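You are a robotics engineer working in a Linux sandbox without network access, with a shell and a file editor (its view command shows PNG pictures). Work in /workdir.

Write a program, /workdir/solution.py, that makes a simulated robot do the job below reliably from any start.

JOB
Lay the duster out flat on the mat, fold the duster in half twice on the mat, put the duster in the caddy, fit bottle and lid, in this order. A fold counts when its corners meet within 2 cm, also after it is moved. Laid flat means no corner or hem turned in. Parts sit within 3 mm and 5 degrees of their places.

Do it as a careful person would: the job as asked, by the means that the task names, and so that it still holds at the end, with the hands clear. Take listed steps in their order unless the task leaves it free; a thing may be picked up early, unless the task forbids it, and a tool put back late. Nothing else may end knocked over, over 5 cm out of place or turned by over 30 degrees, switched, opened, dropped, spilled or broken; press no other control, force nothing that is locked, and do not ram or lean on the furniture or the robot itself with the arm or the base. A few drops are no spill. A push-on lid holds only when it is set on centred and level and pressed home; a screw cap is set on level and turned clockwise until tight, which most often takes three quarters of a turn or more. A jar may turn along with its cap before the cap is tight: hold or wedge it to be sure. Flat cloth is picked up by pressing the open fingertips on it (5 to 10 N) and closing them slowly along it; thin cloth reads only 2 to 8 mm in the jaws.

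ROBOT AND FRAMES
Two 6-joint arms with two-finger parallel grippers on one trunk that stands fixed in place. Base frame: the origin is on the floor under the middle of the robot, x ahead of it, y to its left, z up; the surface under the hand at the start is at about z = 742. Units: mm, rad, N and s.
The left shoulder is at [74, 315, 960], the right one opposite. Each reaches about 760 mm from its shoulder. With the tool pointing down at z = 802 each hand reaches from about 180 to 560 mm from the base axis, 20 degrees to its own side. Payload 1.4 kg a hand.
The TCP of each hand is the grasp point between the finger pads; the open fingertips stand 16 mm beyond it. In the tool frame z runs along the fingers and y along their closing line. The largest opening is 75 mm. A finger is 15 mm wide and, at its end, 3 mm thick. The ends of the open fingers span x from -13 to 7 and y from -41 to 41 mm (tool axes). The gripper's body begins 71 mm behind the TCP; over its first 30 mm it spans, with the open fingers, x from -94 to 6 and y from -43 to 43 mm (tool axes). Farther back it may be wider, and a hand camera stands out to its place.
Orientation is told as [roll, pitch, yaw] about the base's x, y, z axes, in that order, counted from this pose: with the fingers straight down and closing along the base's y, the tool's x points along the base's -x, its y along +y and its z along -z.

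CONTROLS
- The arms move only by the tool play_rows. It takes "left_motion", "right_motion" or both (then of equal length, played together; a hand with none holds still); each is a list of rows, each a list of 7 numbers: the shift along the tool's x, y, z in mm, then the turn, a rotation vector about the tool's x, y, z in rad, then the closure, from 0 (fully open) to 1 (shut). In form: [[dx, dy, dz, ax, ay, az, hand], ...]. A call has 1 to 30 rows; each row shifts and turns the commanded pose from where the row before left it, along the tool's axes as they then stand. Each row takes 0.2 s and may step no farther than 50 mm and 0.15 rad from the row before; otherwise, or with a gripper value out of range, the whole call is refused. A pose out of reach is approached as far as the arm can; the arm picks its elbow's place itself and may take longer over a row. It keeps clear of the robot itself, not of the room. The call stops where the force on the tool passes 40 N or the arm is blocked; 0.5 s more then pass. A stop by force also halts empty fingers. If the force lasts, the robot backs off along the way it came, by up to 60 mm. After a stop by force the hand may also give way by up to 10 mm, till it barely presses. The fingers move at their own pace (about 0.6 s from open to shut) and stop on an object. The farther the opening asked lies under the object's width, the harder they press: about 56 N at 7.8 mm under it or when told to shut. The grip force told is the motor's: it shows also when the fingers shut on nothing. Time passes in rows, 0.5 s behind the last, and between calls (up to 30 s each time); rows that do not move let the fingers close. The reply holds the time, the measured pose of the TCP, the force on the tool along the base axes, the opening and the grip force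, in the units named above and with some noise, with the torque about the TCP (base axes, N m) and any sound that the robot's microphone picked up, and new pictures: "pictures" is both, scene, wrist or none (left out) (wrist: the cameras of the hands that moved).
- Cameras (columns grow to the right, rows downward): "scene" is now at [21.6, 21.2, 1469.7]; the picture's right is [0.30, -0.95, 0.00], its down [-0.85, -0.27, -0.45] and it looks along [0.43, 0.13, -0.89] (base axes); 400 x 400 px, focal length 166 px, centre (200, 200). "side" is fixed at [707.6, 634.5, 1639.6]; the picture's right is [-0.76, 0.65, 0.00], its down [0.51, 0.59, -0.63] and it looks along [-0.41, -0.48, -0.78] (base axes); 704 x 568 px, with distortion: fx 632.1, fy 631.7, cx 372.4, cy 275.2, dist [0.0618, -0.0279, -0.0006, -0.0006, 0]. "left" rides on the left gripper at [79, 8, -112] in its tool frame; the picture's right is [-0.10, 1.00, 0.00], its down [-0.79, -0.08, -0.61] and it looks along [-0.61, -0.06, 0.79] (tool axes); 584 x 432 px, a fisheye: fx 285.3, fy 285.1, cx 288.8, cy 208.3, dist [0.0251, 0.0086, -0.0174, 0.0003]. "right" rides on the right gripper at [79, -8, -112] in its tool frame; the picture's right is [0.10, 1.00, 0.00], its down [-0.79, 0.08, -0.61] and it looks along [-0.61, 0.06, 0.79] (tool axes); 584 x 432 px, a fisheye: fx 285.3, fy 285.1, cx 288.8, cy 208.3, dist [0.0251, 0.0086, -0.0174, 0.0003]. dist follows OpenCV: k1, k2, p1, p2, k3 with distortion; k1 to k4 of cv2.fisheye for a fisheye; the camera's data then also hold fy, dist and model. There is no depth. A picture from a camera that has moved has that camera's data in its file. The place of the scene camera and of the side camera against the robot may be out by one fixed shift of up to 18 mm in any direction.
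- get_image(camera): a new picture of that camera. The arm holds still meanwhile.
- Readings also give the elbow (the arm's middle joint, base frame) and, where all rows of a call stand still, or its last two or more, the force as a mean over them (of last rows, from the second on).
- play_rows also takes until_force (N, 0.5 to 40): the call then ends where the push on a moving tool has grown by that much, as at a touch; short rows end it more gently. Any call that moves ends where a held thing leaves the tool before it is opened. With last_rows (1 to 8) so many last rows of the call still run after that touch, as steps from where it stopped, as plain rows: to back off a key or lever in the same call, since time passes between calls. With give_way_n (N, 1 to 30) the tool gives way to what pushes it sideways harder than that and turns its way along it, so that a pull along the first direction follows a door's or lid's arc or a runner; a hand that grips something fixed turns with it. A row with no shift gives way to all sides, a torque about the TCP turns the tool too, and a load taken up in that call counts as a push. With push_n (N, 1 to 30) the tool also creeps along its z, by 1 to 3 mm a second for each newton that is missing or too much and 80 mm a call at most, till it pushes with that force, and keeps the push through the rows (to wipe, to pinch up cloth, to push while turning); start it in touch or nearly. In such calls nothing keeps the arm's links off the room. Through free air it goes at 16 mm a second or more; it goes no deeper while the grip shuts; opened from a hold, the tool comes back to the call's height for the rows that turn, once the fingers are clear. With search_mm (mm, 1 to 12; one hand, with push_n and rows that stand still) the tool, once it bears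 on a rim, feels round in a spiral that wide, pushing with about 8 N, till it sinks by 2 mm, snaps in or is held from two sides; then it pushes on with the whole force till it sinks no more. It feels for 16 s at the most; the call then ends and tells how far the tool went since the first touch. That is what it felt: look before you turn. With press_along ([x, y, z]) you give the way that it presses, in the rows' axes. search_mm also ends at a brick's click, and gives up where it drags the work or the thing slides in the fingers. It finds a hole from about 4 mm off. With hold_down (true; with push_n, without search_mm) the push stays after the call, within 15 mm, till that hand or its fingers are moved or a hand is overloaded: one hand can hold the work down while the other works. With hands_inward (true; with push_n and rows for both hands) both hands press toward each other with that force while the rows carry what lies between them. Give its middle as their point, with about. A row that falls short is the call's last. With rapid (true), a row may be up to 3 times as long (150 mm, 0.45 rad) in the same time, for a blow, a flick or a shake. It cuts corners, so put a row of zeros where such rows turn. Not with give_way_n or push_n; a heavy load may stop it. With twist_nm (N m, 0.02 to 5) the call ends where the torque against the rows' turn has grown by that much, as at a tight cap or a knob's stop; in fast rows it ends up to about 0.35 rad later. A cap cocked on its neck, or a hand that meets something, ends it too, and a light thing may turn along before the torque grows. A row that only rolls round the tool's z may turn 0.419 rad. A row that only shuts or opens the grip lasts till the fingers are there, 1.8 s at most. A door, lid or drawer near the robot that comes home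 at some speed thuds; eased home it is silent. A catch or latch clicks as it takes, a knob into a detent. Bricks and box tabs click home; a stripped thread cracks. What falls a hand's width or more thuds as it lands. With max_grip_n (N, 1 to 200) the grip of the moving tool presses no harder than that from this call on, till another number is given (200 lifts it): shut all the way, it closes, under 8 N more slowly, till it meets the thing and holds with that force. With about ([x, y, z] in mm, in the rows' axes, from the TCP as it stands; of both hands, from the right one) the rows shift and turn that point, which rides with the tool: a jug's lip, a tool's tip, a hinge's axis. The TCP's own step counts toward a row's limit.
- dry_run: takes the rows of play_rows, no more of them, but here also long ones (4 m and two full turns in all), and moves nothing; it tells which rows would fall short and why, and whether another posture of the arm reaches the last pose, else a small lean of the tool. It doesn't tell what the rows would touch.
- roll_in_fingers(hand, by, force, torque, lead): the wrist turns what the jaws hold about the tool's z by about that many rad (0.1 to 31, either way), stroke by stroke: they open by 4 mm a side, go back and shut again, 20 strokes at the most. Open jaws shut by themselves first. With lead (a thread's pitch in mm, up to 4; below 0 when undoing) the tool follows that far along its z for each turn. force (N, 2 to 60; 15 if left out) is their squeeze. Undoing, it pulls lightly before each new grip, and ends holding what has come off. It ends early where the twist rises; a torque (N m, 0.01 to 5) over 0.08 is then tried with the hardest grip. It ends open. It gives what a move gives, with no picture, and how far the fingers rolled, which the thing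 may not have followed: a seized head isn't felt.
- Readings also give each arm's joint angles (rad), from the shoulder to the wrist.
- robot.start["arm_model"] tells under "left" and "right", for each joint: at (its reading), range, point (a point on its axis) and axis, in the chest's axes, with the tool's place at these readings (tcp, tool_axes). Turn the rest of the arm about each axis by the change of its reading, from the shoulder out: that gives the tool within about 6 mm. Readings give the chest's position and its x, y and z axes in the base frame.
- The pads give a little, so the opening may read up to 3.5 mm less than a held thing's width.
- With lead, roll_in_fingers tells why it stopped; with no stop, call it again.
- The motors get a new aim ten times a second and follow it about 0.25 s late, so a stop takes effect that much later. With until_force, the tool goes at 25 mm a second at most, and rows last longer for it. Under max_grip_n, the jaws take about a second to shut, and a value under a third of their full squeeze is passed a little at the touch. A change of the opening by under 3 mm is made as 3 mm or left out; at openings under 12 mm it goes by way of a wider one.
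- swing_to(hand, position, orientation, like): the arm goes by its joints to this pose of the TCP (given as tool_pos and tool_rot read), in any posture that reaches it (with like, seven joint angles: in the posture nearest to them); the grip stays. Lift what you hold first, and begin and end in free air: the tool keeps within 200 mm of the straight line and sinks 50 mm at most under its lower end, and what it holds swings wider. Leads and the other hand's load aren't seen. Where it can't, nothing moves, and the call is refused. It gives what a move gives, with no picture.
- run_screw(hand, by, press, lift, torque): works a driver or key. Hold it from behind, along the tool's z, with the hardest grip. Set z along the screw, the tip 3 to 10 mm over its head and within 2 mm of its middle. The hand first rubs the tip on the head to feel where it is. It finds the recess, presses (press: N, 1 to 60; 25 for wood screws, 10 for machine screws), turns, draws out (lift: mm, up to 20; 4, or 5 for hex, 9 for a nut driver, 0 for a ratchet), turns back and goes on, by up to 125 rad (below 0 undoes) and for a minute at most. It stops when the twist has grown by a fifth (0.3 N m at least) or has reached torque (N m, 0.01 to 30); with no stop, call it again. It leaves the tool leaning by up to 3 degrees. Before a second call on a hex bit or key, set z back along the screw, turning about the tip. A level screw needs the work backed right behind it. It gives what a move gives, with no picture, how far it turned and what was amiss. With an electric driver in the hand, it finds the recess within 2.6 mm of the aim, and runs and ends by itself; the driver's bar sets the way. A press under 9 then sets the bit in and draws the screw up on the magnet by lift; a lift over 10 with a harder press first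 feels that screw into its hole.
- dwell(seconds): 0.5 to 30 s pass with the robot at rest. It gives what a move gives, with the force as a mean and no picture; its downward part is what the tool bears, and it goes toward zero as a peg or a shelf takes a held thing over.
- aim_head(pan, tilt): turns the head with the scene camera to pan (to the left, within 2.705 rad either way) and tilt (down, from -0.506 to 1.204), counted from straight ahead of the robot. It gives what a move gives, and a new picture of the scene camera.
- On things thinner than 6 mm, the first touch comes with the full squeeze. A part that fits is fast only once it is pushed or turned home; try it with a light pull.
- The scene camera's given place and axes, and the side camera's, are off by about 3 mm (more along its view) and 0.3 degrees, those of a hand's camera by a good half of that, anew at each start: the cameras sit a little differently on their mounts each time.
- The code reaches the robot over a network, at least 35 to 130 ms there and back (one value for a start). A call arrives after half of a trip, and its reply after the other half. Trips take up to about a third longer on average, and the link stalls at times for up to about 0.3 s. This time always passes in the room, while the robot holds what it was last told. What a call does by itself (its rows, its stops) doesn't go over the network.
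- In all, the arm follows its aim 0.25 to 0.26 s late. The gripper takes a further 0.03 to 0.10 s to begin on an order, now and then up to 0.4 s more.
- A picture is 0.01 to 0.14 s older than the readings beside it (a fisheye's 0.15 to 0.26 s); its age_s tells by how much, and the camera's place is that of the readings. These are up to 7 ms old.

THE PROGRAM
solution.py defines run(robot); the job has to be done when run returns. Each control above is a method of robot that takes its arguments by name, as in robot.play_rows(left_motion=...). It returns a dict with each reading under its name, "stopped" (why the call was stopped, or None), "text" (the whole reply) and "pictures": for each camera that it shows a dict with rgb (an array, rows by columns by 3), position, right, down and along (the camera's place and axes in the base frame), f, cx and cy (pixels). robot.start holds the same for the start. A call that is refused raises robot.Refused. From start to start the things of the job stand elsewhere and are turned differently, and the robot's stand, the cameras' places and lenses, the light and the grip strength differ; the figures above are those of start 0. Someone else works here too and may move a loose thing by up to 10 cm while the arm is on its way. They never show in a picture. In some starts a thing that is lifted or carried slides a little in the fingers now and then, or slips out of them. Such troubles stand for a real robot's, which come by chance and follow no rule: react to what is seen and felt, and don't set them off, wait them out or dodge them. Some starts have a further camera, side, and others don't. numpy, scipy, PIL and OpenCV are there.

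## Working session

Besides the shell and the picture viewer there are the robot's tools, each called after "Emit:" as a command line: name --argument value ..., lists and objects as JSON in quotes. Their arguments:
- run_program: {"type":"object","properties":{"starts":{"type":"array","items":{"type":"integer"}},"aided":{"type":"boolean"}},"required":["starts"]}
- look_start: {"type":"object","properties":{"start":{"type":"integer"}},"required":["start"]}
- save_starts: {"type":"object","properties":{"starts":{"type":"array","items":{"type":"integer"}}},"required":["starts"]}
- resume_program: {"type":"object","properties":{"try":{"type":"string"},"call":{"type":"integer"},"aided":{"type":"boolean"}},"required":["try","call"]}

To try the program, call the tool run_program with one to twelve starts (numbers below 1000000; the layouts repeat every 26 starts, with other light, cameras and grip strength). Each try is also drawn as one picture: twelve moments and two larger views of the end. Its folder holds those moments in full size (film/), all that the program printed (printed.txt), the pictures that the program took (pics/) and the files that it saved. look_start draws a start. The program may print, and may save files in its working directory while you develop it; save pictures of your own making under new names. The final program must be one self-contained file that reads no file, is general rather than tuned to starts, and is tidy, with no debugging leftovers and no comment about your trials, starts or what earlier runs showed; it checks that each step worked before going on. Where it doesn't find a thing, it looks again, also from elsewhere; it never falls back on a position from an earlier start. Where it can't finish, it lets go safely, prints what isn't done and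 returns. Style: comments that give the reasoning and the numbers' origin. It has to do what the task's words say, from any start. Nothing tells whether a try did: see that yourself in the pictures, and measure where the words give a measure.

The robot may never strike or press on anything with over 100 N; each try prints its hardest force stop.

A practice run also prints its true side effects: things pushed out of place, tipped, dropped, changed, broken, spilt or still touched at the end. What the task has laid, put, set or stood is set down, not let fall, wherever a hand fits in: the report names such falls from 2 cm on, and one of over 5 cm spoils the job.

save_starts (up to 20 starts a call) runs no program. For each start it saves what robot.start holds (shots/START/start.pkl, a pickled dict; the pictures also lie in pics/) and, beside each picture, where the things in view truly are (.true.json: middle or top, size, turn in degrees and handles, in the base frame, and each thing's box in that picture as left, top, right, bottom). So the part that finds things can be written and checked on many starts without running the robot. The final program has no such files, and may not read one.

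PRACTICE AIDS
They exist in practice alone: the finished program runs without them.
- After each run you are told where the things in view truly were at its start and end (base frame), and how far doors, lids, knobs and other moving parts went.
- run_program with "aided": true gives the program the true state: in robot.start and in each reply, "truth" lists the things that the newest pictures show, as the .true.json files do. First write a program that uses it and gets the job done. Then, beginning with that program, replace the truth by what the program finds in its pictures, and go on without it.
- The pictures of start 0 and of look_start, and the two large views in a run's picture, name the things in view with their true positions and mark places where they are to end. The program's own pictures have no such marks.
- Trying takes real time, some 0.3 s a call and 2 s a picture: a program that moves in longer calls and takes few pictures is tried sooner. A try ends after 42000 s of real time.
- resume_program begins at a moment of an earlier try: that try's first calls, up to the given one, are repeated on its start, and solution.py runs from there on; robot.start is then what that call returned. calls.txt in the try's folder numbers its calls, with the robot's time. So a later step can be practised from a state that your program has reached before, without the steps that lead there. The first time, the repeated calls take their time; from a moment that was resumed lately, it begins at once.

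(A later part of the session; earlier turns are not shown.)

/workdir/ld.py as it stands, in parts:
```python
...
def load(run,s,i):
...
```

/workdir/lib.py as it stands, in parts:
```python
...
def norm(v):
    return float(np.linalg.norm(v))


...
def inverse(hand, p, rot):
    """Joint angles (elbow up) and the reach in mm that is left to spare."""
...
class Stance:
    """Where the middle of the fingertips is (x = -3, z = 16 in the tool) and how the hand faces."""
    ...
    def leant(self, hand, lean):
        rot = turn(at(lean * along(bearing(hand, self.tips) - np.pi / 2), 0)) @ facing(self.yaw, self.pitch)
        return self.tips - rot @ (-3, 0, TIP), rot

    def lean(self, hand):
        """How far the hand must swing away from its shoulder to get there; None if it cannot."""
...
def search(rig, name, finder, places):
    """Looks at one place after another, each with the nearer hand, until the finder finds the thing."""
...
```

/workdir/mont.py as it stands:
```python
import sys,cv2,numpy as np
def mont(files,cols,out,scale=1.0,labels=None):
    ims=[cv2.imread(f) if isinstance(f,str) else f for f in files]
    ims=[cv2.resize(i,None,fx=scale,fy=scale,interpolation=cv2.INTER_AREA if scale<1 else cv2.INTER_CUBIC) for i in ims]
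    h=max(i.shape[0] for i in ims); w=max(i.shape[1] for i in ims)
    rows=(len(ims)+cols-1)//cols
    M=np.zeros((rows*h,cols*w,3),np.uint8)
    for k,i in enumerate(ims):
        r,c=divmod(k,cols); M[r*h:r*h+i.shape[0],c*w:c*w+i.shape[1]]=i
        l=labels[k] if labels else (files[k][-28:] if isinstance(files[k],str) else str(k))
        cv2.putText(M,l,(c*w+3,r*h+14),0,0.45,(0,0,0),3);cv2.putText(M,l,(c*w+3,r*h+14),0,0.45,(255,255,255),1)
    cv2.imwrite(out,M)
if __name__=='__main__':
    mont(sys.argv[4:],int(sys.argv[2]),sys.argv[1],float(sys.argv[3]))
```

```bash
cd /workdir; for s in 12 13 14 15 16 17 18 19 20 21 22 23; do grep -h PINCH runs/011_start$s/dev.txt | python3 -c "
import sys,re,numpy as np
for l in sys.stdin:
    e=np.array(re.search(r'err \[(.*?)\]',l)[1].split(),float); F=np.array(re.search(r'F \[(.*?)\]',l)[1].split(),float)
    if np.linalg.norm(e)>11 or F[2]>15: print($s,re.sub(r' q .*bite',' bite',l.strip()))
"; done; sed -n '/ROUND 2/,/ROUND 3/p' runs/011_start22/dev.txt | sed 's/\[\[.*//' | cut -c1-230;  sed -n '/ROUND 3/,/DONE fold1/p' runs/011_start21/dev.txt | sed 's/\[\[.*//' | cut -c1-230; sed -n '/FLATTEN/,/FAILED/p' runs/011_start12/dev.txt | sed 's/\[\[.*//' | cut -c1-230;
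```

```text
14 [116 214s] PINCH left Corner [441.7 -23.8 744. ] bite 44 draw 22.00 cost 0.00 yaw 21 pitch -0.00 shift [0. 0. 0.] err [-1.5  5.4  2.5] F [-7.   6.  16.6]
14 [160 290s] PINCH left Corner [355.7 111.3 744. ] bite 44 draw -22.00 cost 0.38 yaw -54 pitch -0.00 shift [9.6 2.1 0. ] err [-3.6  7.1  3.9] F [-3.9  2.9 19.8]
19 [56 111s] PINCH right Corner [ 321.5 -271.4  757. ] bite 48 draw 24.00 cost 0.56 yaw -41 pitch -0.00 shift [0. 0. 0.] err [ 1.7 -0.5  8.6] F [-0.5  1.3 16.1]
20 [130 249s] PINCH left Corner [482.1  78.7 753.8] bite 48 draw 24.00 cost 0.10 yaw 64 pitch -0.00 shift [5.4 6.7 0. ] err [  4.6  75.2 112.1] F [0.1 0.  2.4]
20 [130 249s] PINCH right Corner [238.8 160.8 743.9] bite 48 draw 24.00 cost 0.80 yaw 158 pitch -0.00 shift [-0.3 -0.6  0. ] err [ -0.4   2.1 104.3] F [0.5 2.1 1.4]
20 [138 257s] PINCH left Corner [482.1  78.7 753.8] bite 40 draw 20.00 cost 0.00 yaw 64 pitch -0.00 shift [1.3 1.4 0. ] err [  2.   84.2 142.1] F [ 2.2 -0.4  1.3]
20 [146 267s] PINCH left Corner [482.1  78.7 753.8] bite 44 draw 22.00 cost 0.00 yaw 64 pitch -0.00 shift [1.  0.9 0. ] err [  5.3  52.8 123.9] F [-6.9  1.8 -0.8]
20 [154 277s] PINCH right Corner [238.8 160.8 743.9] bite 40 draw 20.00 cost 0.00 yaw 158 pitch -0.00 shift [-2.2 -5.5  0. ] err [ -8.1   9.8 108.2] F [0.4 0.5 2.3]
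20 [162 286s] PINCH right Corner [238.8 160.8 743.9] bite 44 draw 22.00 cost 0.00 yaw 158 pitch -0.00 shift [-0.4 -2.   0. ] err [-30.1  38.1 117.5] F [1.5 3.6 2.3]
21 [101 180s] PINCH left Corner [542.4 205.8 743.8] bite 48 draw -24.00 cost 0.07 yaw -14 pitch 0.05 shift [-2.1  1.8  0. ] err [-5.8 -7.6  5.5] F [ 3.6  2.9 11.1]
21 [101 180s] PINCH right Corner [458.5 -75.8 742.9] bite 48 draw 24.00 cost 0.05 yaw -13 pitch -0.00 shift [ 1.6 -1.6  0. ] err [15.8 -0.7  0.8] F [-2.9 -3.3  8.9]
21 [127 224s] PINCH right Corner [635.  -44.9 744.1] bite 40 draw 19.60 cost 1.84 yaw -4 pitch 0.75 shift [ 0.2 -1.   0. ] err [25.1 -3.7 -1.2] F [2.2 1.8 7.9]
21 [147 258s] PINCH left Spot [468.6 218.2 744. ] bite 44.00 draw 0.00 cost 0.00 yaw -84 pitch -0.00 shift [-0.4  4.   0. ] err [-13.4  -1.2   3.1] F [-6.4  0.8 26.1]
21 [173 298s] PINCH left Spot [480.6 106.7 744. ] bite 44.00 draw 0.00 cost 0.00 yaw 3 pitch -0.00 shift [4.  0.2 0. ] err [-19.4  -9.9   3.2] F [-3.6  2.7 28.9]
22 [137 251s] PINCH right Corner [247.8 105.5 744. ] bite 44 draw -22.00 cost 0.00 yaw 6 pitch -0.00 shift [0.6 0.4 0. ] err [15.2 -8.4 10.2] F [-1.6 -1.   1.4]
22 [150 282s] PINCH left Corner [492.3 -57.6 744. ] bite 44 draw -21.96 cost 0.15 yaw -143 pitch -0.00 shift [-2.   1.8  0. ] err [16.4 12.6 11.9] F [-0.7  0.6  2.2]
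22 [158 294s] PINCH left Corner [492.3 -57.6 744. ] bite 48 draw -23.96 cost 0.31 yaw -143 pitch -0.20 shift [-0.1  4.2  0. ] err [11.9 10.4 12.2] F [-0.7  1.2  1.7]
22 [166 307s] PINCH left Corner [492.3 -57.6 744. ] bite 40 draw -20.00 cost 0.28 yaw -31 pitch 0.35 shift [-0.   9.4  0. ] err [ 8.9 17.7  6.1] F [-1.9  0.5  2. ]
[93 180s] ROUND 2 spread 0.47 true 0.48 top 772.00 gaps [264.4 275.8 252.7 256.4 410.   27.1] unseen 0 [0.38, 0.12, 0.07, 0.05]  style 0 False 1
[93 180s] pair 0.14 0.07
[95 187s] view 29 pinch left 102 [-0.7 -0.4 -0.4  0.  -0.1  0. ] 
[96 187s] view 30 pinch right 306 [-1.3  1.3 -1.  -0.   0.1 -0. ] 
[96 187s] not there {'left': array([-0.37161946, -1.48858095,  0.        ]), 'right': None}
[98 189s] view 31 pinch left 71 [0.  0.7 0.  0.1 0.  0. ] 
[102 194s] PINCH left Corner [427.1 -27.4 748.6] q 0.38 angle 1.63 own 1 2.70 bite 44 draw -21.56 cost 0.86 yaw 29 pitch 0.45 shift [-0.3 -1.2  0. ] err [-2.2  1.2  1.3] F [ 1.3 -0.4  9.8]
[103 197s] shut [4.5]
[104 198s] lifted [4.2]
[106 200s] view 32 pinch right 277 [-0.2  0.3 -0.1  0.  -0.   0.1] 
[110 205s] PINCH right Corner [ 587.6 -268.1  744. ] q 0.12 angle 1.08 own 0 2.92 bite 45 draw 0.00 cost 0.86 yaw 79 pitch 0.45 shift [-7.5 17.9  0. ] err [-0.9  1.7  4.2] F [-9.1  0.1  8.3]
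[111 207s] shut [2.0]
[112 209s] lifted [2.0]
[114 213s] stretch 200.65 196.51 [ 3.8 -2.   0.9] [8.9 4.4 5.3]
[115 214s] stretch 220.65 196.53 [-1.5 -1.2 -4.7] [7.8 7.1 5.2]
[116 214s] view 33 hang_scene   
[117 214s] view 34 hang_side   
[117 214s] lay way -1 start 225.00 end -170.52 twist -0.60 width 192.53 release 1
[121 225s] view 35 landed left 0 [0. 0. 0. 0. 0. 0.] 
[121 225s]   tips left [284.9  84.9 755.3] w 4.20
[122 225s] view 36 landed right 0 [0. 0. 0. 0. 0. 0.] 
[122 225s]   tips right [ 270.9 -118.2  753.8] w 2.00
[124 227s] view 37 opened left 0 [0. 0. 0. 0. 0. 0.] 
[124 227s]   tips left [290.5 104.1 763.9] w 44.50
[125 227s] view 38 opened right 0 [0. 0. 0. 0. 0. 0.] 
[125 227s]   tips right [ 270.9 -116.9  752.9] w 44.80
[129 237s] view 39 look_at left 282 [-2.6 -5.1 -0.2 -0.2  0.1 -0.5] 
[130 237s] view 40 look_at right 303 [ 0.1  0.8  1.5 -0.   0.   0.2] 
[130 237s] ROUND 3 spread 0.45 true 0.48 top 772.00 gaps [253.7 274.6 258.1 244.8 403.9  21. ] unseen 0 [0.43, 0.16, 0.06]  style 1 False 2
[120 210s] ROUND 3 spread 0.95 true 0.96 top 757.00 gaps [286.1 287.  270.5 284.2 406.  391.2] unseen 0 [1.0, 0.9, 0.59, 0.3, 0.07, 0.06]  style 0 False 1
[120 210s] pair 0.57 0.04
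[122 218s] view 42 pinch left 218 [-1.5  0.8 -0.5  0.   0.   0.1] 
[123 218s] view 43 pinch right 34 [ 2.2 -0.6  1.8 -0.  -0.1  0. ] 
[127 224s] PINCH left Corner [612.7 237.9 744. ] q 0.90 angle 1.71 own 2 3.39 bite 40 draw -20.00 cost 0.29 yaw 3 pitch 0.35 shift [ 0.1 -0.1  0. ] err [-2.9 -4.4  6. ] F [-5.3  3.9 10.2]
[127 224s] PINCH right Corner [635.  -44.9 744.1] q 0.59 angle 2.18 own 1 3.54 bite 40 draw 19.60 cost 1.84 yaw -4 pitch 0.75 shift [ 0.2 -1.   0. ] err [25.1 -3.7 -1.2] F [2.2 1.8 7.9]
[128 226s] shut [2.1, 0.0]
[129 227s] lifted [2.1, 0.0]
[131 228s] view 44 pinch right 86 [ 0.2 -3.7  0.6 -0.2 -0.2 -0.3] 
[134 233s] STOPPED stopped in row 4 (right hand): the arm was blocked (hand on something outside); the commanded pose is now the measured one | 
[134 233s] FAILED stopped in row 4 (right hand): the arm was blocked (hand on something outside); the commanded pose is now the measured one
[139 247s] view 45 look_at left 186 [ 0.7  0.9  0.4  0.1 -0.1  0.2] 
[140 247s] view 46 look_at right 178 [ 1.2 -0.6  0.6  0.  -0.1 -0.1] 
[140 247s] ROUND 4 spread 0.91 true 0.92 top 767.00 gaps [288.6 244.7 273.4 286.2 383.3 388.5] unseen 0 [1.0, 0.72, 0.3, 0.14, 0.04, 0.02]  style 1 True 2
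[140 247s] FLATTEN ENDED 0.91
[142 253s] view 47 pinch left 223 [ 1.1 -0.1  2.4 -0.2 -0.3  0. ] 
[143 253s] view 48 pinch right 211 [ 1.3  1.7  1.   0.1 -0.   0.1] 
[147 258s] PINCH left Spot [468.6 218.2 744. ] q 0.00 angle 0.00 own 3 119.63 bite 44.00 draw 0.00 cost 0.00 yaw -84 pitch -0.00 shift [-0.4  4.   0. ] err [-13.4  -1.2   3.1] F [-6.4  0.8 26.1]
[147 258s] PINCH right Spot [494.2 -56.2 744. ] q 0.00 angle 0.00 own 0 141.02 bite 44.00 draw 0.00 cost 0.08 yaw 95 pitch 0.10 shift [-0.1  1.   0. ] err [-0.7 -0.7  4.9] F [-1.   0.1 10.1]
[148 261s] shut [4.9, 4.4]
[149 262s] lifted [2.1, 2.1]
[151 265s] view 49 draped left 0 [0. 0. 0. 0. 0. 0.] 
[151 265s]   tips left [459.6 200.2 867.9] w 2.10
[152 265s] view 50 draped right 0 [0. 0. 0. 0. 0. 0.] 
[152 265s]   tips right [493.9 -40.6 900.7] w 2.10
[153 265s] view 51 draped_scene   
[154 265s] view 52 draped_side   
[158 275s] view 53 laid left 0 [0. 0. 0. 0. 0. 0.] 
[158 275s]   tips left [442.8 234.  748. ] w 2.10
[159 275s] view 54 laid right 0 [0. 0. 0. 0. 0. 0.] 
[159 275s]   tips right [467.4 -22.9 756.2] w 2.10
[161 277s] view 55 opened left 0 [0. 0. 0. 0. 0. 0.] 
[161 277s]   tips left [482.3 238.3 750.7] w 26.20
[162 277s] view 56 opened right 0 [0. 0. 0. 0. 0. 0.] 
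[162 277s]   tips right [467.2 -23.2 756.1] w 26.00
[165 287s] view 57 look_at left 166 [-0.6 -1.2 -0.8 -0.1 -0.1 -0.1] 
[166 287s] view 58 look_at right 208 [ 1.  -2.7  0.1  0.  -0.2 -0.2] 
[166 287s] FOLD size [147.9 298.7] at [406.8 102.2] yaw 0.06 stray -10.42 12.69 spread 0.51 gaps [ 25.6 292.6  47.8 289.  268.7 311.3] top 757.00 open 0.52
[166 287s] DONE fold1
[186 316s] FLATTEN ENDED 0.70
[189 322s] view 62 look_at left 0 [0. 0. 0. 0. 0. 0.] 
[191 327s] view 63 pick left 199 [-0.6 -1.9 -1.1  0.2  0.2  0.1] 
[196 341s] picked bottle left [17.2 -2.3  0. ] 0.00 pitch 0.95
[199 348s] FAILED the jaws missed the bottle
```

```bash
cd /workdir; for s in 15 18; do sed -n '/FLATTEN/,/FAILED/p' runs/011_start$s/dev.txt | sed 's/\[\[.*//' | cut -c1-250; done; cat vw2.py; sed -n '/FLATTEN/,/DONE away/p' runs/011_start19/dev.txt | sed 's/\[\[.*//' | cut -c1-150
```

```text
[145 250s] FLATTEN ENDED 0.93
[147 257s] view 50 pinch left 221 [-0.1  0.8  0.   0.   0.1  0.1] 
[148 257s] view 51 pinch right 350 [-0.2  0.2  0.   0.1  0.  -0. ] 
[152 262s] PINCH left Spot [435.7 193.1 744. ] q 0.00 angle 0.00 own 2 140.46 bite 44.00 draw 0.00 cost 0.00 yaw -93 pitch -0.00 shift [-0.4 -6.   0. ] err [ 1.5 -0.2  6.7] F [-0.4  0.2 10. ]
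[152 262s] PINCH right Spot [419.1 -79.8 744. ] q 0.00 angle 0.00 own 0 144.66 bite 44.00 draw 0.00 cost 0.00 yaw 86 pitch -0.00 shift [-0.1 -1.   0. ] err [-1.3  0.1  1.9] F [-0.6  1.   7.9]
[153 265s] shut [1.9, 2.2]
[154 266s] lifted [1.9, 2.2]
[156 269s] view 52 draped left 0 [0. 0. 0. 0. 0. 0.] 
[156 269s]   tips left [435.3 172.3 904.1] w 1.90
[157 269s] view 53 draped right 0 [0. 0. 0. 0. 0. 0.] 
[157 269s]   tips right [417.  -69.3 897. ] w 2.20
[158 269s] view 54 draped_scene   
[159 269s] view 55 draped_side   
[162 275s] STOPPED stopped in row 8 (left hand): the force on the tool passed its limit at 79 N (the readings are from after the stop); the commanded pose is now the measured one | 
[162 275s] FAILED cloth stopped in row 8 (left hand): the force on the tool passed its limit at 79 N (the readings are from after the stop); the commanded pose is now the measured one
[150 247s] FLATTEN ENDED 0.91
[152 254s] view 51 pinch left 459 [-0.4 -0.1 -0.5 -0.2 -0.   0.1] 
[153 254s] view 52 pinch right 503 [ 0.4 -0.2  0.1  0.  -0.1  0.1] 
[157 259s] PINCH left Spot [480.7 150.5 744. ] q 0.00 angle 0.00 own 3 123.00 bite 44.00 draw 0.00 cost 0.00 yaw -94 pitch -0.00 shift [-0.1 -1.   0. ] err [-2.   2.   1.1] F [ 1.9 -1.4  7.6]
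[157 259s] PINCH right Spot [ 460.3 -125.2  744. ] q 0.00 angle 0.00 own 1 130.14 bite 44.00 draw 0.00 cost 0.00 yaw 85 pitch -0.00 shift [0.4 5.  0. ] err [-2.  -0.7  2.1] F [4.4 2.1 9.7]
[158 261s] shut [6.9, 8.1]
[159 263s] lifted [2.4, 7.5]
[161 265s] view 53 draped left 0 [0. 0. 0. 0. 0. 0.] 
[161 265s]   tips left [480.7 138.8 902.8] w 2.40
[162 265s] view 54 draped right 0 [0. 0. 0. 0. 0. 0.] 
[162 265s]   tips right [ 461.7 -107.4  903.7] w 7.50
[163 265s] view 55 draped_scene   
[164 265s] view 56 draped_side   
[167 274s] STOPPED stopped in row 9 (left hand): the force on the tool passed its limit at 56 N (the readings are from after the stop); the commanded pose is now the measured one | 
[167 274s] FAILED cloth stopped in row 9 (left hand): the force on the tool passed its limit at 56 N (the readings are from after the stop); the commanded pose is now the measured one
import sys,glob,pickle,cv2,numpy as np
from mont import mont
# vw2.py run starts(comma) cols scale ids...
run=sys.argv[1]; starts=sys.argv[2].split(','); cols=int(sys.argv[3]); sc=float(sys.argv[4]); ids=[]
for a in sys.argv[5:]:
    if '-' in a[1:]: x,y=a.split('-'); ids+=range(int(x),int(y)+1)
    else: ids.append(int(a))
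ims=[];labs=[]
for s in starts:
    d=glob.glob(f'runs/{run}_start{s}')[0]; n=len(glob.glob(d+'/views/*.png'))
    for i in ids:
        i=i if i>=0 else n+i
        m=cv2.imread(f'{d}/views/{i:03d}.png') if i<n else None
        if m is None: m=np.zeros((432,584,3),np.uint8)
        if m.shape[0]>500: m=cv2.resize(m[:500,60:660],(518,432),interpolation=cv2.INTER_AREA)
        ims.append(m); labs.append(f's{s} {i}')
mont(ims,cols,'v/a.png',sc,labs)
[147 280s] FLATTEN ENDED 0.95
[149 287s] view 48 pinch left 0 [0. 0. 0. 0. 0. 0.] 
[150 287s] view 49 pinch right 232 [-0.4 -0.2 -0.4  0.  -0.1 -0. ] 
[154 292s] PINCH left Spot [435.7 143.4 744. ] q 0.00 angle 0.00 own 2 143.19 bite 44.00 draw 0.00 cost 0.00 yaw -76 pitch -0.00 shift [ 0.2 -1.   0. 
[154 292s] PINCH right Spot [ 504.3 -140.   744. ] q 0.00 angle 0.00 own 0 124.29 bite 44.00 draw 0.00 cost 0.00 yaw 103 pitch -0.00 shift [ 0.5 -1.9 
[155 295s] shut [2.1, 2.1]
[156 296s] lifted [2.1, 2.1]
[158 299s] view 50 draped left 0 [0. 0. 0. 0. 0. 0.] 
[158 299s]   tips left [437.1 130.3 904.8] w 2.10
[159 299s] view 51 draped right 0 [0. 0. 0. 0. 0. 0.] 
[159 299s]   tips right [ 502.7 -129.6  897.6] w 2.10
[160 299s] view 52 draped_scene   
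[161 299s] view 53 draped_side   
[165 309s] view 54 laid left 0 [0. 0. 0. 0. 0. 0.] 
[165 309s]   tips left [420.5 128.2 754. ] w 2.10
[166 309s] view 55 laid right 0 [0. 0. 0. 0. 0. 0.] 
[166 309s]   tips right [ 484.  -121.8  753.6] w 2.10
[168 311s] view 56 opened left 0 [0. 0. 0. 0. 0. 0.] 
[168 311s]   tips left [420.1 127.4 754.3] w 26.20
[169 311s] view 57 opened right 0 [0. 0. 0. 0. 0. 0.] 
[169 311s]   tips right [ 482.9 -121.2  754.2] w 26.20
[172 320s] view 58 look_at left 234 [ 0.3  0.2 -1.1  0.1  0.  -0. ] 
[173 320s] view 59 look_at right 200 [-0.7  0.3 -0.   0.  -0.   0. ] 
[173 320s] FOLD size [147.9 291.8] at [391.6  -9.1] yaw 0.25 stray -4.12 3.71 spread 0.50 gaps [297.1   3.6 295.4   2.2 295.9 296.6] top 753.00 open 0
[173 320s] DONE fold1
[176 326s] view 60 pinch right 214 [-0.2 -0.8 -0.  -0.1 -0.   0. ] 
[180 331s] PINCH right Spot [463.3   9.  744. ] q 0.00 angle 0.00 own 1 204.50 bite 44.00 draw 0.00 cost 0.00 yaw 14 pitch -0.00 shift [-1.  -0.2  0. 
[181 333s] shut [3.5]
[182 334s] lifted [1.8]
[184 337s] view 61 draped right 0 [0. 0. 0. 0. 0. 0.] 
[184 337s]   tips right [385.4 -15.6 894.7] w 1.80
[185 337s] view 62 draped_scene   
[186 337s] view 63 draped_side   
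[189 344s] view 64 laid right 0 [0. 0. 0. 0. 0. 0.] 
[189 344s]   tips right [ 420.3 -132.5  748.3] w 1.80
[191 345s] view 65 opened right 0 [0. 0. 0. 0. 0. 0.] 
[191 345s]   tips right [ 422.8 -134.1  748.2] w 25.90
[194 352s] view 66 look_at left 288 [ 0.7  0.1 -0.4 -0.  -0.1 -0. ] 
[195 352s] view 67 look_at right 186 [-0.2  0.   0.2  0.1  0.  -0. ] 
[195 352s] FOLD size [133.8 210.8] at [395.5 -45. ] yaw -0.19 stray -24.53 28.61 spread 0.31 gaps [126.8 133.4   9.  111.6 118.3 125.8] top 782.00 ope
[195 352s] DONE fold2
[198 360s] view 68 look_at right 171 [ 0.3  1.7 -0.  -0.  -0.   0. ] 
[200 364s] view 69 pinch right 315 [-0.3 -0.4 -0.3  0.1  0.   0. ] 
[204 368s] PINCH right Spot [ 375.1 -148.4  744. ] q 0.00 angle 0.00 own 0 132.44 bite 44.00 draw 0.00 cost 0.00 yaw 78 pitch -0.00 shift [-1.5 -7.8  
[205 371s] shut [6.6]
[206 372s] lifted [1.8]
[208 377s] view 70 carried right 0 [0. 0. 0. 0. 0. 0.] 
[208 377s]   tips right [ 339.8 -272.7  922. ] w 1.80
[209 377s] view 71 carried_scene   
[210 377s] view 72 carried_side   
[213 385s] view 73 inside right 0 [0. 0. 0. 0. 0. 0.] 
[213 385s]   tips right [ 358.8 -468.9  755.8] w 1.80
[214 385s] view 74 inside_scene   
[215 385s] view 75 inside_side   
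[220 399s] view 76 look_at right 76 [ 0.1  2.9  0.1  0.1 -0.   0.5] 
[220 399s] FOLD size [115.  235.2] at [ 362.9 -364.1] yaw 0.03 stray -28.94 38.78 spread 0.31 gaps [ 65.5 182.7  32.6 123.1 153.1 151.4] top 815.00 op
[220 399s] DONE away
```

```bash
cd /workdir; python3 vw2.py 011 19 4 0.8 50 53 54 56 60 61 63 64 65 67 69 70 72 73 75 76
```

```text
(no output)
```

View /workdir/v/a.png

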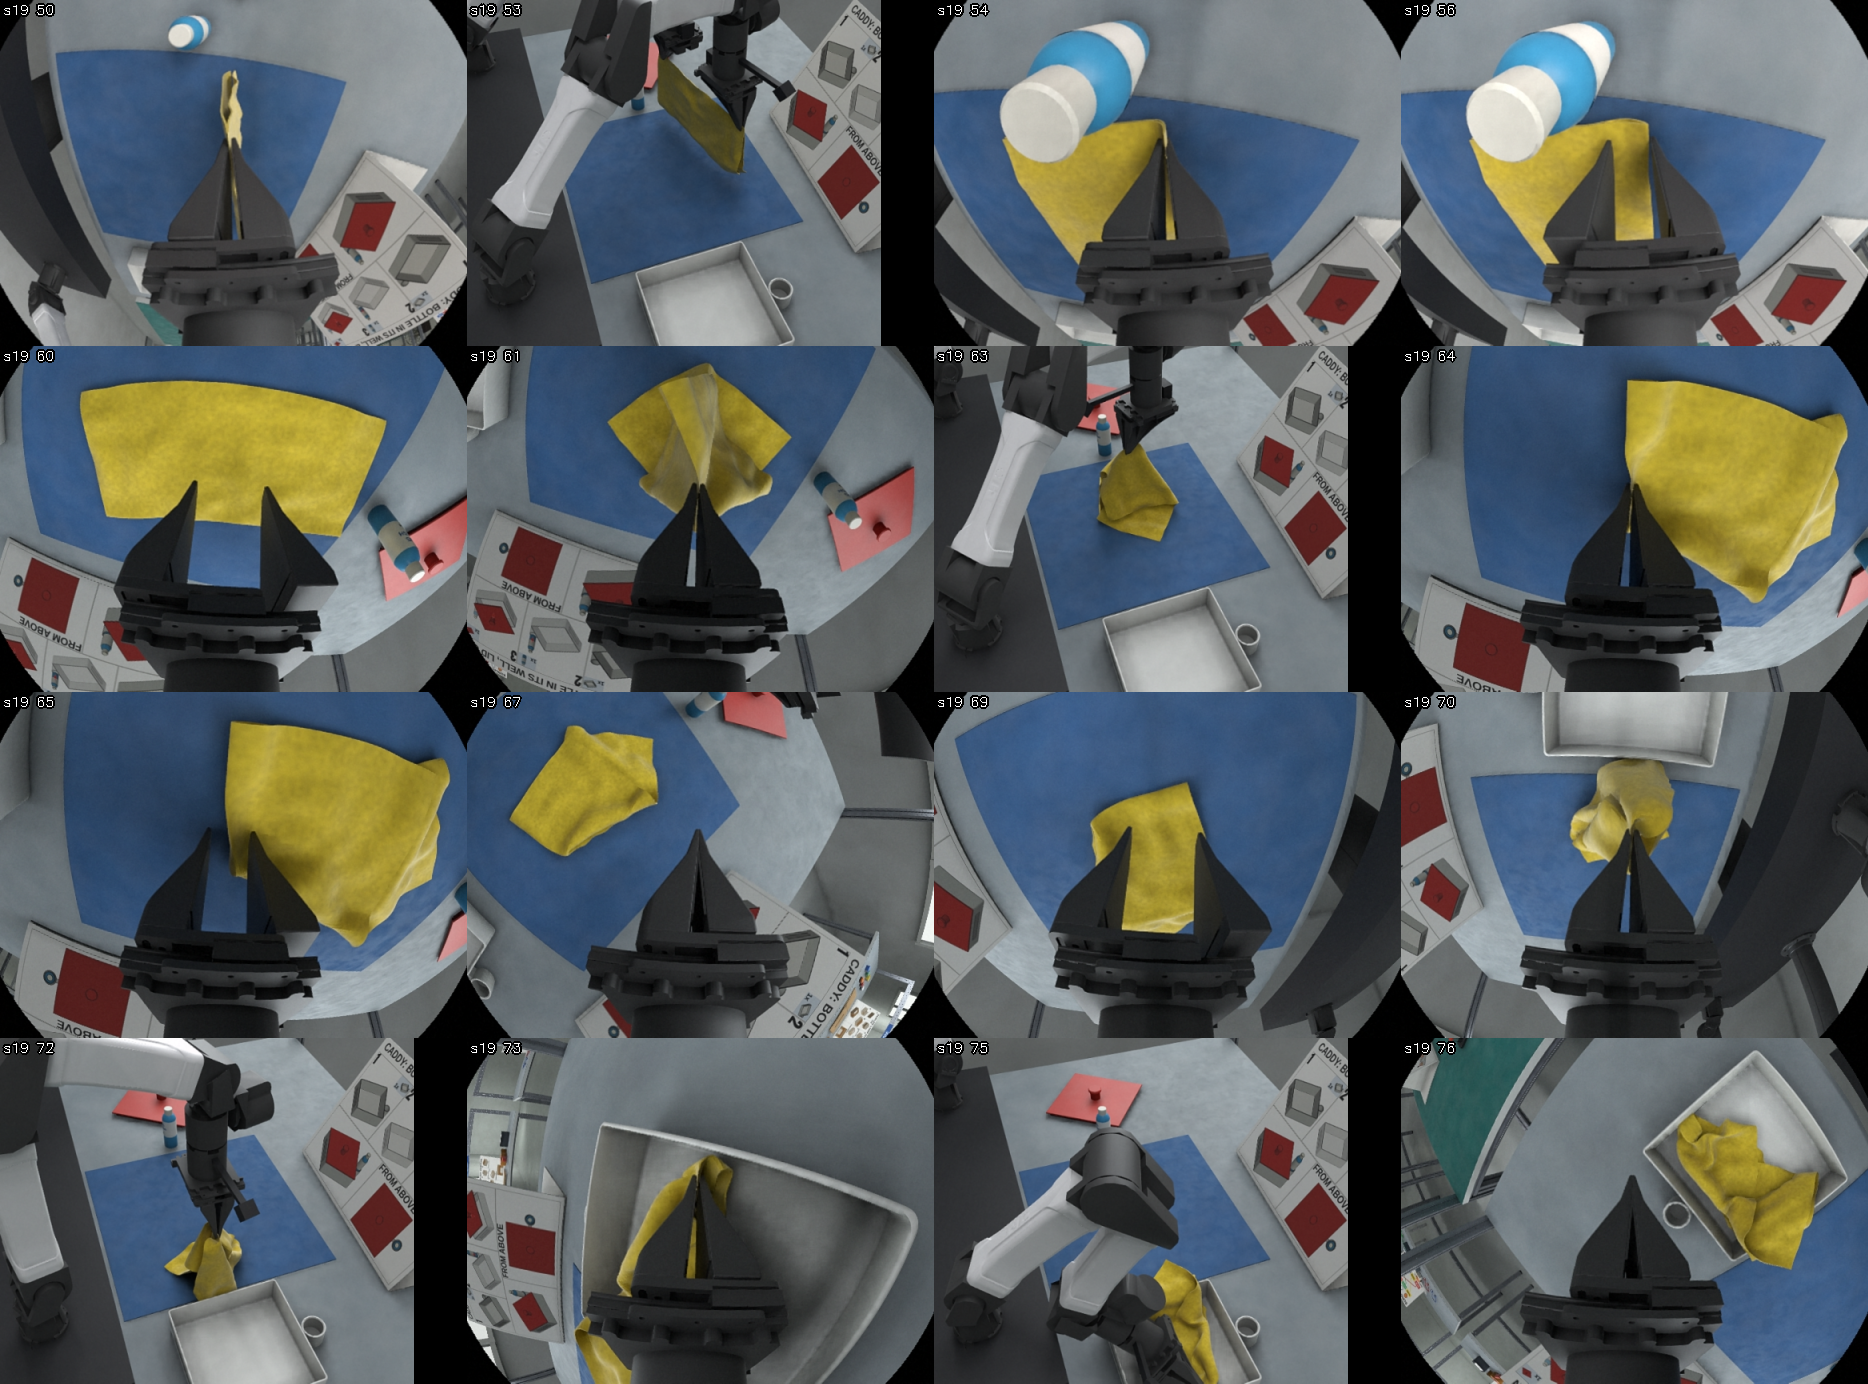

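```bash
cd /workdir; for s in 19 21 23; do sed -n '/DONE fold1/,/DONE away/p' runs/011_start$s/dev.txt | grep -E 'PINCH|shut|lifted|pinch|draped (left|right)|laid|carried right|inside right|tips' | sed 's/\[0. 0. 0. 0. 0. 0.\]//; s/ q 0.00.*yaw/ yaw/' | cut -c1-200; done; python3 vw2.py 011 19 2 1.6 61 63; cp v/a.png v/b.png
```

```text
[176 326s] view 60 pinch right 214 [-0.2 -0.8 -0.  -0.1 -0.   0. ] [[360, -169, 743], [287, 119, 743], [284, 117, 743], [358, -169, 744]] 0.51
[180 331s] PINCH right Spot [463.3   9.  744. ] yaw 14 pitch -0.00 shift [-1.  -0.2  0. ] err [ 0.2 -0.2  4.2] F [-0.1 -0.5 12.7]
[181 333s] shut [3.5]
[182 334s] lifted [1.8]
[184 337s] view 61 draped right 0  [[410, -127, 743], [347, 105, 743], [314, -23, 756], [326, -46, 756]] 0.27
[184 337s]   tips right [385.4 -15.6 894.7] w 1.80
[189 344s] view 64 laid right 0  [[430, -36, 743], [391, 86, 743], [314, -20, 755], [320, -17, 749]] 0.31
[189 344s]   tips right [ 420.3 -132.5  748.3] w 1.80
[191 345s]   tips right [ 422.8 -134.1  748.2] w 25.90
[200 364s] view 69 pinch right 315 [-0.3 -0.4 -0.3  0.1  0.   0. ] [[430, -36, 743], [392, 85, 743], [313, -22, 753], [320, -18, 749]] 0.33
[204 368s] PINCH right Spot [ 375.1 -148.4  744. ] yaw 78 pitch -0.00 shift [-1.5 -7.8  0. ] err [ 1.8 -0.4  4.9] F [ 3.2  2.6 13.5]
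[205 371s] shut [6.6]
[206 372s] lifted [1.8]
[208 377s] view 70 carried right 0  [[398, -104, 743], [398, -105, 745], [325, -265, 832], [296, -274, 783]] 0.23
[208 377s]   tips right [ 339.8 -272.7  922. ] w 1.80
[213 385s] view 73 inside right 0  [[370, -261, 745], [377, -243, 811], [318, -399, 746], [311, -363, 745]] 0.24
[213 385s]   tips right [ 358.8 -468.9  755.8] w 1.80
[169 294s] view 59 pinch left 167 [ 0.5 -0.6  0.6  0.   0.   0.1] [[345, -30, 750], [356, -53, 752], [327, 238, 743], [369, 258, 754]] 0.52
[173 298s] PINCH left Spot [480.6 106.7 744. ] yaw 3 pitch -0.00 shift [4.  0.2 0. ] err [-19.4  -9.9   3.2] F [-3.6  2.7 28.9]
[175 301s] shut [1.9]
[176 303s] lifted [1.9]
[178 305s] view 60 draped left 0  [[368, 71, 779], [366, -49, 752], [340, 236, 743], [361, 104, 752]] 0.32
[178 305s]   tips left [406.9  94.1 899.1] w 1.90
[183 312s] view 63 laid left 0  [[357, 93, 743], [452, 37, 743], [392, 232, 743], [339, 103, 765]] 0.31
[183 312s]   tips left [414.  -13.  755.5] w 1.90
[185 313s]   tips left [413.9 -16.5 749.2] w 25.80
[194 333s] view 68 pinch right 433 [ 1.   0.2  0.6  0.2 -0.1 -0.2] [[356, 92, 743], [452, 37, 743], [392, 232, 743], [340, 107, 766]] 0.33
[198 338s] PINCH right Spot [432.7 -21.2 744. ] yaw 103 pitch -0.00 shift [-0.7  2.9  0. ] err [ 2.  -4.7  4.2] F [-7.  -4.7 11.1]
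[199 340s] shut [2.7]
[200 342s] lifted [2.7]
[202 346s] view 69 carried right 0  [[356, -74, 847], [440, -5, 743], [419, 39, 743], [329, -7, 844]] 0.13
[202 346s]   tips right [395.1 -75.8 921.1] w 2.70
[206 351s] view 72 inside right 0  [[338, -173, 748], [442, -78, 749], [430, -31, 743], [309, -140, 773]] 0.28
[206 351s]   tips right [ 391.2 -255.   757.7] w 2.70
[198 351s] view 62 pinch right 242 [-0.1 -0.7  0.1 -0.1 -0.   0. ] [[319, -152, 743], [344, 143, 743], [340, 154, 745], [286, -133, 743]] 0.53
[201 355s] PINCH right Spot [459.3 -16.3 744. ] yaw -9 pitch -0.00 shift [ 4.9 -0.9  0. ] err [-1.5  0.4  4.5] F [ 0.6 -0.3 11.7]
[202 357s] shut [2.0]
[203 359s] lifted [2.0]
[205 361s] view 63 draped right 0  [[399, -109, 743], [401, 95, 743], [325, 23, 763], [331, -13, 762]] 0.22
[205 361s]   tips right [392.2  -3.1 903.7] w 2.00
[211 370s] view 66 laid right 0  [[428, -17, 743], [438, 89, 743], [306, 29, 751], [325, 35, 743]] 0.33
[211 370s]   tips right [ 368.  -111.3  753.7] w 2.00
[213 371s]   tips right [ 368.6 -112.1  753.9] w 26.00
[222 390s] view 71 pinch right 335 [-0.1  0.2  0.   0.1  0.1 -0.1] [[428, -17, 743], [438, 89, 743], [306, 30, 751], [325, 35, 743]] 0.33
[226 395s] PINCH right Spot [ 316.1 -105.2  744. ] yaw 50 pitch -0.00 shift [-4.5 -5.4  0. ] err [0.2 0.3 4.9] F [-1.  -0.9 12.9]
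[227 397s] shut [7.5]
[228 398s] lifted [2.2]
[230 403s] view 72 carried right 0  [[429, -20, 743], [428, -18, 746], [394, -198, 837], [443, -201, 783]] 0.21
[230 403s]   tips right [ 428.5 -188.4  919.1] w 2.20
[234 408s] view 75 inside right 0  [[437, -144, 743], [445, -145, 743], [341, -312, 746], [461, -267, 745]] 0.28
[234 408s]   tips right [ 425.2 -369.9  756.3] w 2.20
```

View /workdir/v/b.png

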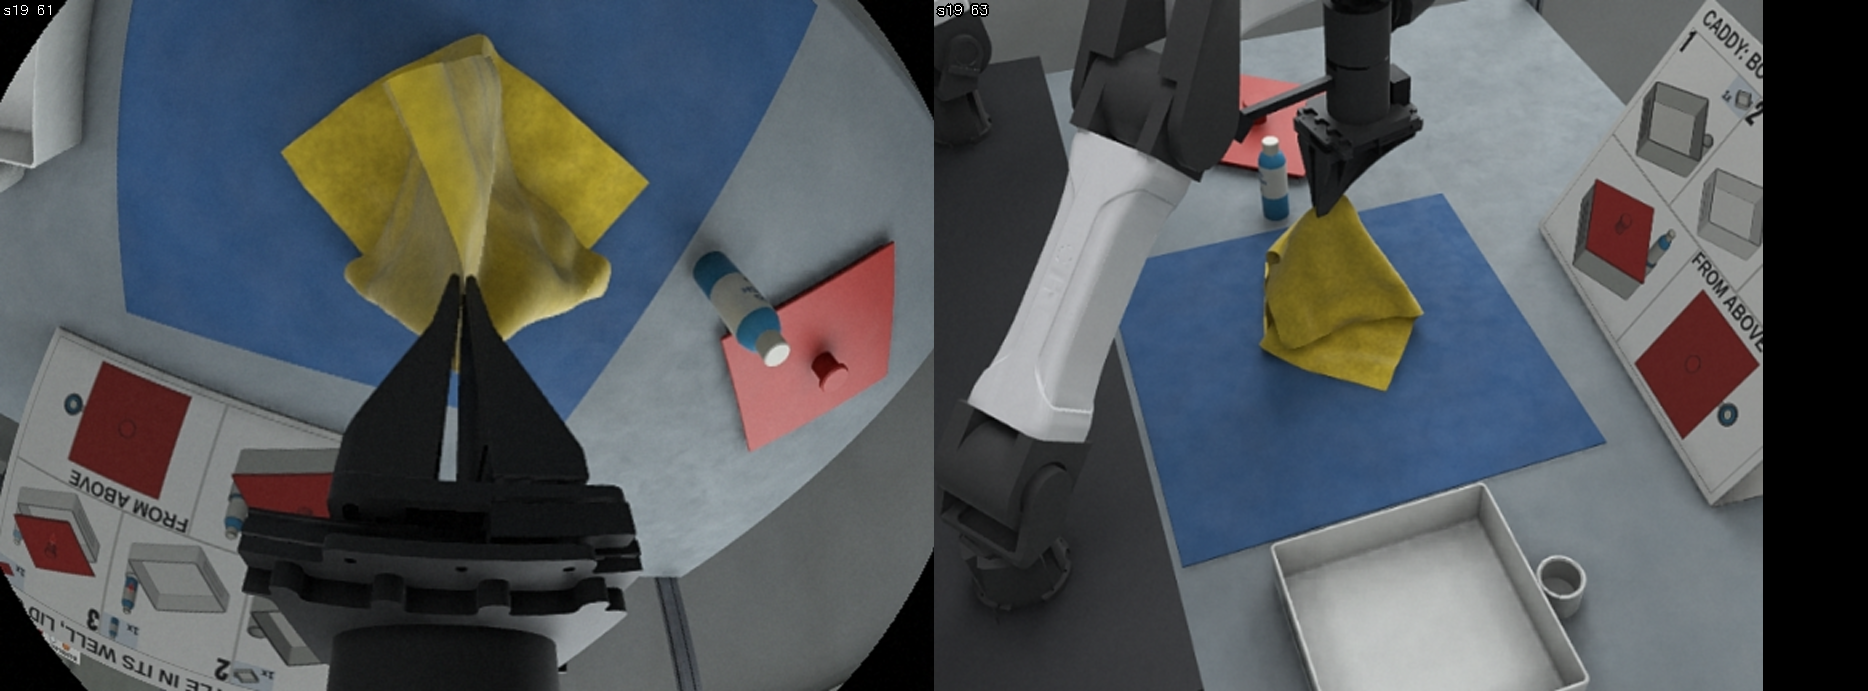

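```bash
cd /workdir; sed -n '155,168p' runs/011_start15/calls.txt; sed -n '161,170p' runs/011_start18/calls.txt;  sed -n '160,166p' runs/011_start19/calls.txt; ls runs/011_start15/film runs/011_start18/film; cat > t25.py <<'E'
from lib import *
for tips,yaw in (((215,172,892),-93),((215,139,892),-94),((215,200,892),-84),((215,128,892),-76),((285,172,850),-93)):
    s=Stance(tips,np.radians(yaw)); print(tips,s.lean('left'),inverse('left',*s.leant('left',0)))
E
python3 t25.py; grep -m3 'view [0-9]* look_at' runs/011_start15/dev.txt | cut -c1-100; python3 -c "
from ld import *
for s in (15,18,19,21,23):
    v=load('011',s,20); print(s,v.mat.centre,v.mat.yaw,v.off)"
```

```text
155 268.6 s play_rows
156 268.7 s get_image
157 268.8 s get_image
158 268.9 s get_image
159 268.9 s get_image
160 272.2 s play_rows
161 273.0 s play_rows
162 275.1 s play_rows
163 276.9 s play_rows
164 278.3 s play_rows
165 281.5 s play_rows
166 286.0 s play_rows
167 286.0 s get_image
168 290.4 s play_rows
161 265.1 s get_image
162 265.2 s get_image
163 265.3 s get_image
164 265.3 s get_image
165 269.8 s play_rows
166 271.6 s play_rows
167 273.9 s play_rows
168 275.4 s play_rows
169 276.8 s play_rows
170 280.0 s play_rows
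160 299.0 s get_image
161 299.1 s get_image
162 306.0 s play_rows
163 308.1 s play_rows
164 309.1 s play_rows
165 309.1 s get_image
166 309.2 s get_image
runs/011_start15/film:
00_0s.png
01_24s.png
02_54s.png
03_95s.png
04_115s.png
05_143s.png
06_182s.png
07_216s.png
08_269s.png
09_379s.png
10_478s.png
11_584s.png

runs/011_start18/film:
00_0s.png
01_27s.png
02_69s.png
03_91s.png
04_116s.png
05_156s.png
06_187s.png
07_261s.png
08_312s.png
09_390s.png
10_541s.png
11_584s.png
(215, 172, 892) 0.0 (array([ 0.83535558, -0.12701448,  2.23396454,  1.0346426 ,  1.57079633,
       -0.78780063]), np.float64(235.7936727391131))
(215, 139, 892) 0.0 (array([ 0.92503295, -0.0297191 ,  2.14501104,  1.02630072,  1.57079633,
       -0.71557655]), np.float64(216.8156236336951))
(215, 200, 892) 0.0 (array([ 0.72378789, -0.18844294,  2.28485353,  1.04518206,  1.57079633,
       -0.74228868]), np.float64(246.90117353256738))
(215, 128, 892) 0.0 (array([ 0.90916687,  0.0294449 ,  2.08585593,  1.02629182,  1.57079633,
       -0.41728336]), np.float64(204.5190565014484))
(285, 172, 850) 0.0 (array([ 0.64865935,  0.13419584,  2.1516262 ,  0.85577062,  1.57079633,
       -0.97449685]), np.float64(218.20712849968567))
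[4 9s] view 0 look_at left 312 [-11.   24.4   3.9  -1.1  -1.2   2. ] [[454, 79, 745], [504, 23, 743]
[5 9s] view 1 look_at right 312 [-4.3 22.   6.5 -0.3 -2.4 -0.7] [[454, 79, 745], [504, 23, 743], [45
[7 15s] view 2 look_at left 336 [-1.2 -5.4  0.8 -0.3  0.2 -0.1] [[454, 79, 745], [504, 23, 743], [45
15 [488.64383726  98.3721844 ] 0.002118466221206534 [ 8.64383726 -1.6278156   0.        ]
18 [469.55880026  -0.56397847] -0.0002702387971711624 [-10.44119974  -0.56397847   0.        ]
19 [382.07906623 -51.48779233] 0.00012630374399887236 [ 2.07906623 -1.48779233  0.        ]
21 [426.7767896 148.5423707] -0.003196931250456396 [-3.2232104 -1.4576293  0.       ]
23 [482.53997235  49.71858521] -0.005815309822146467 [ 2.53997235 -0.28141479  0.        ]
```

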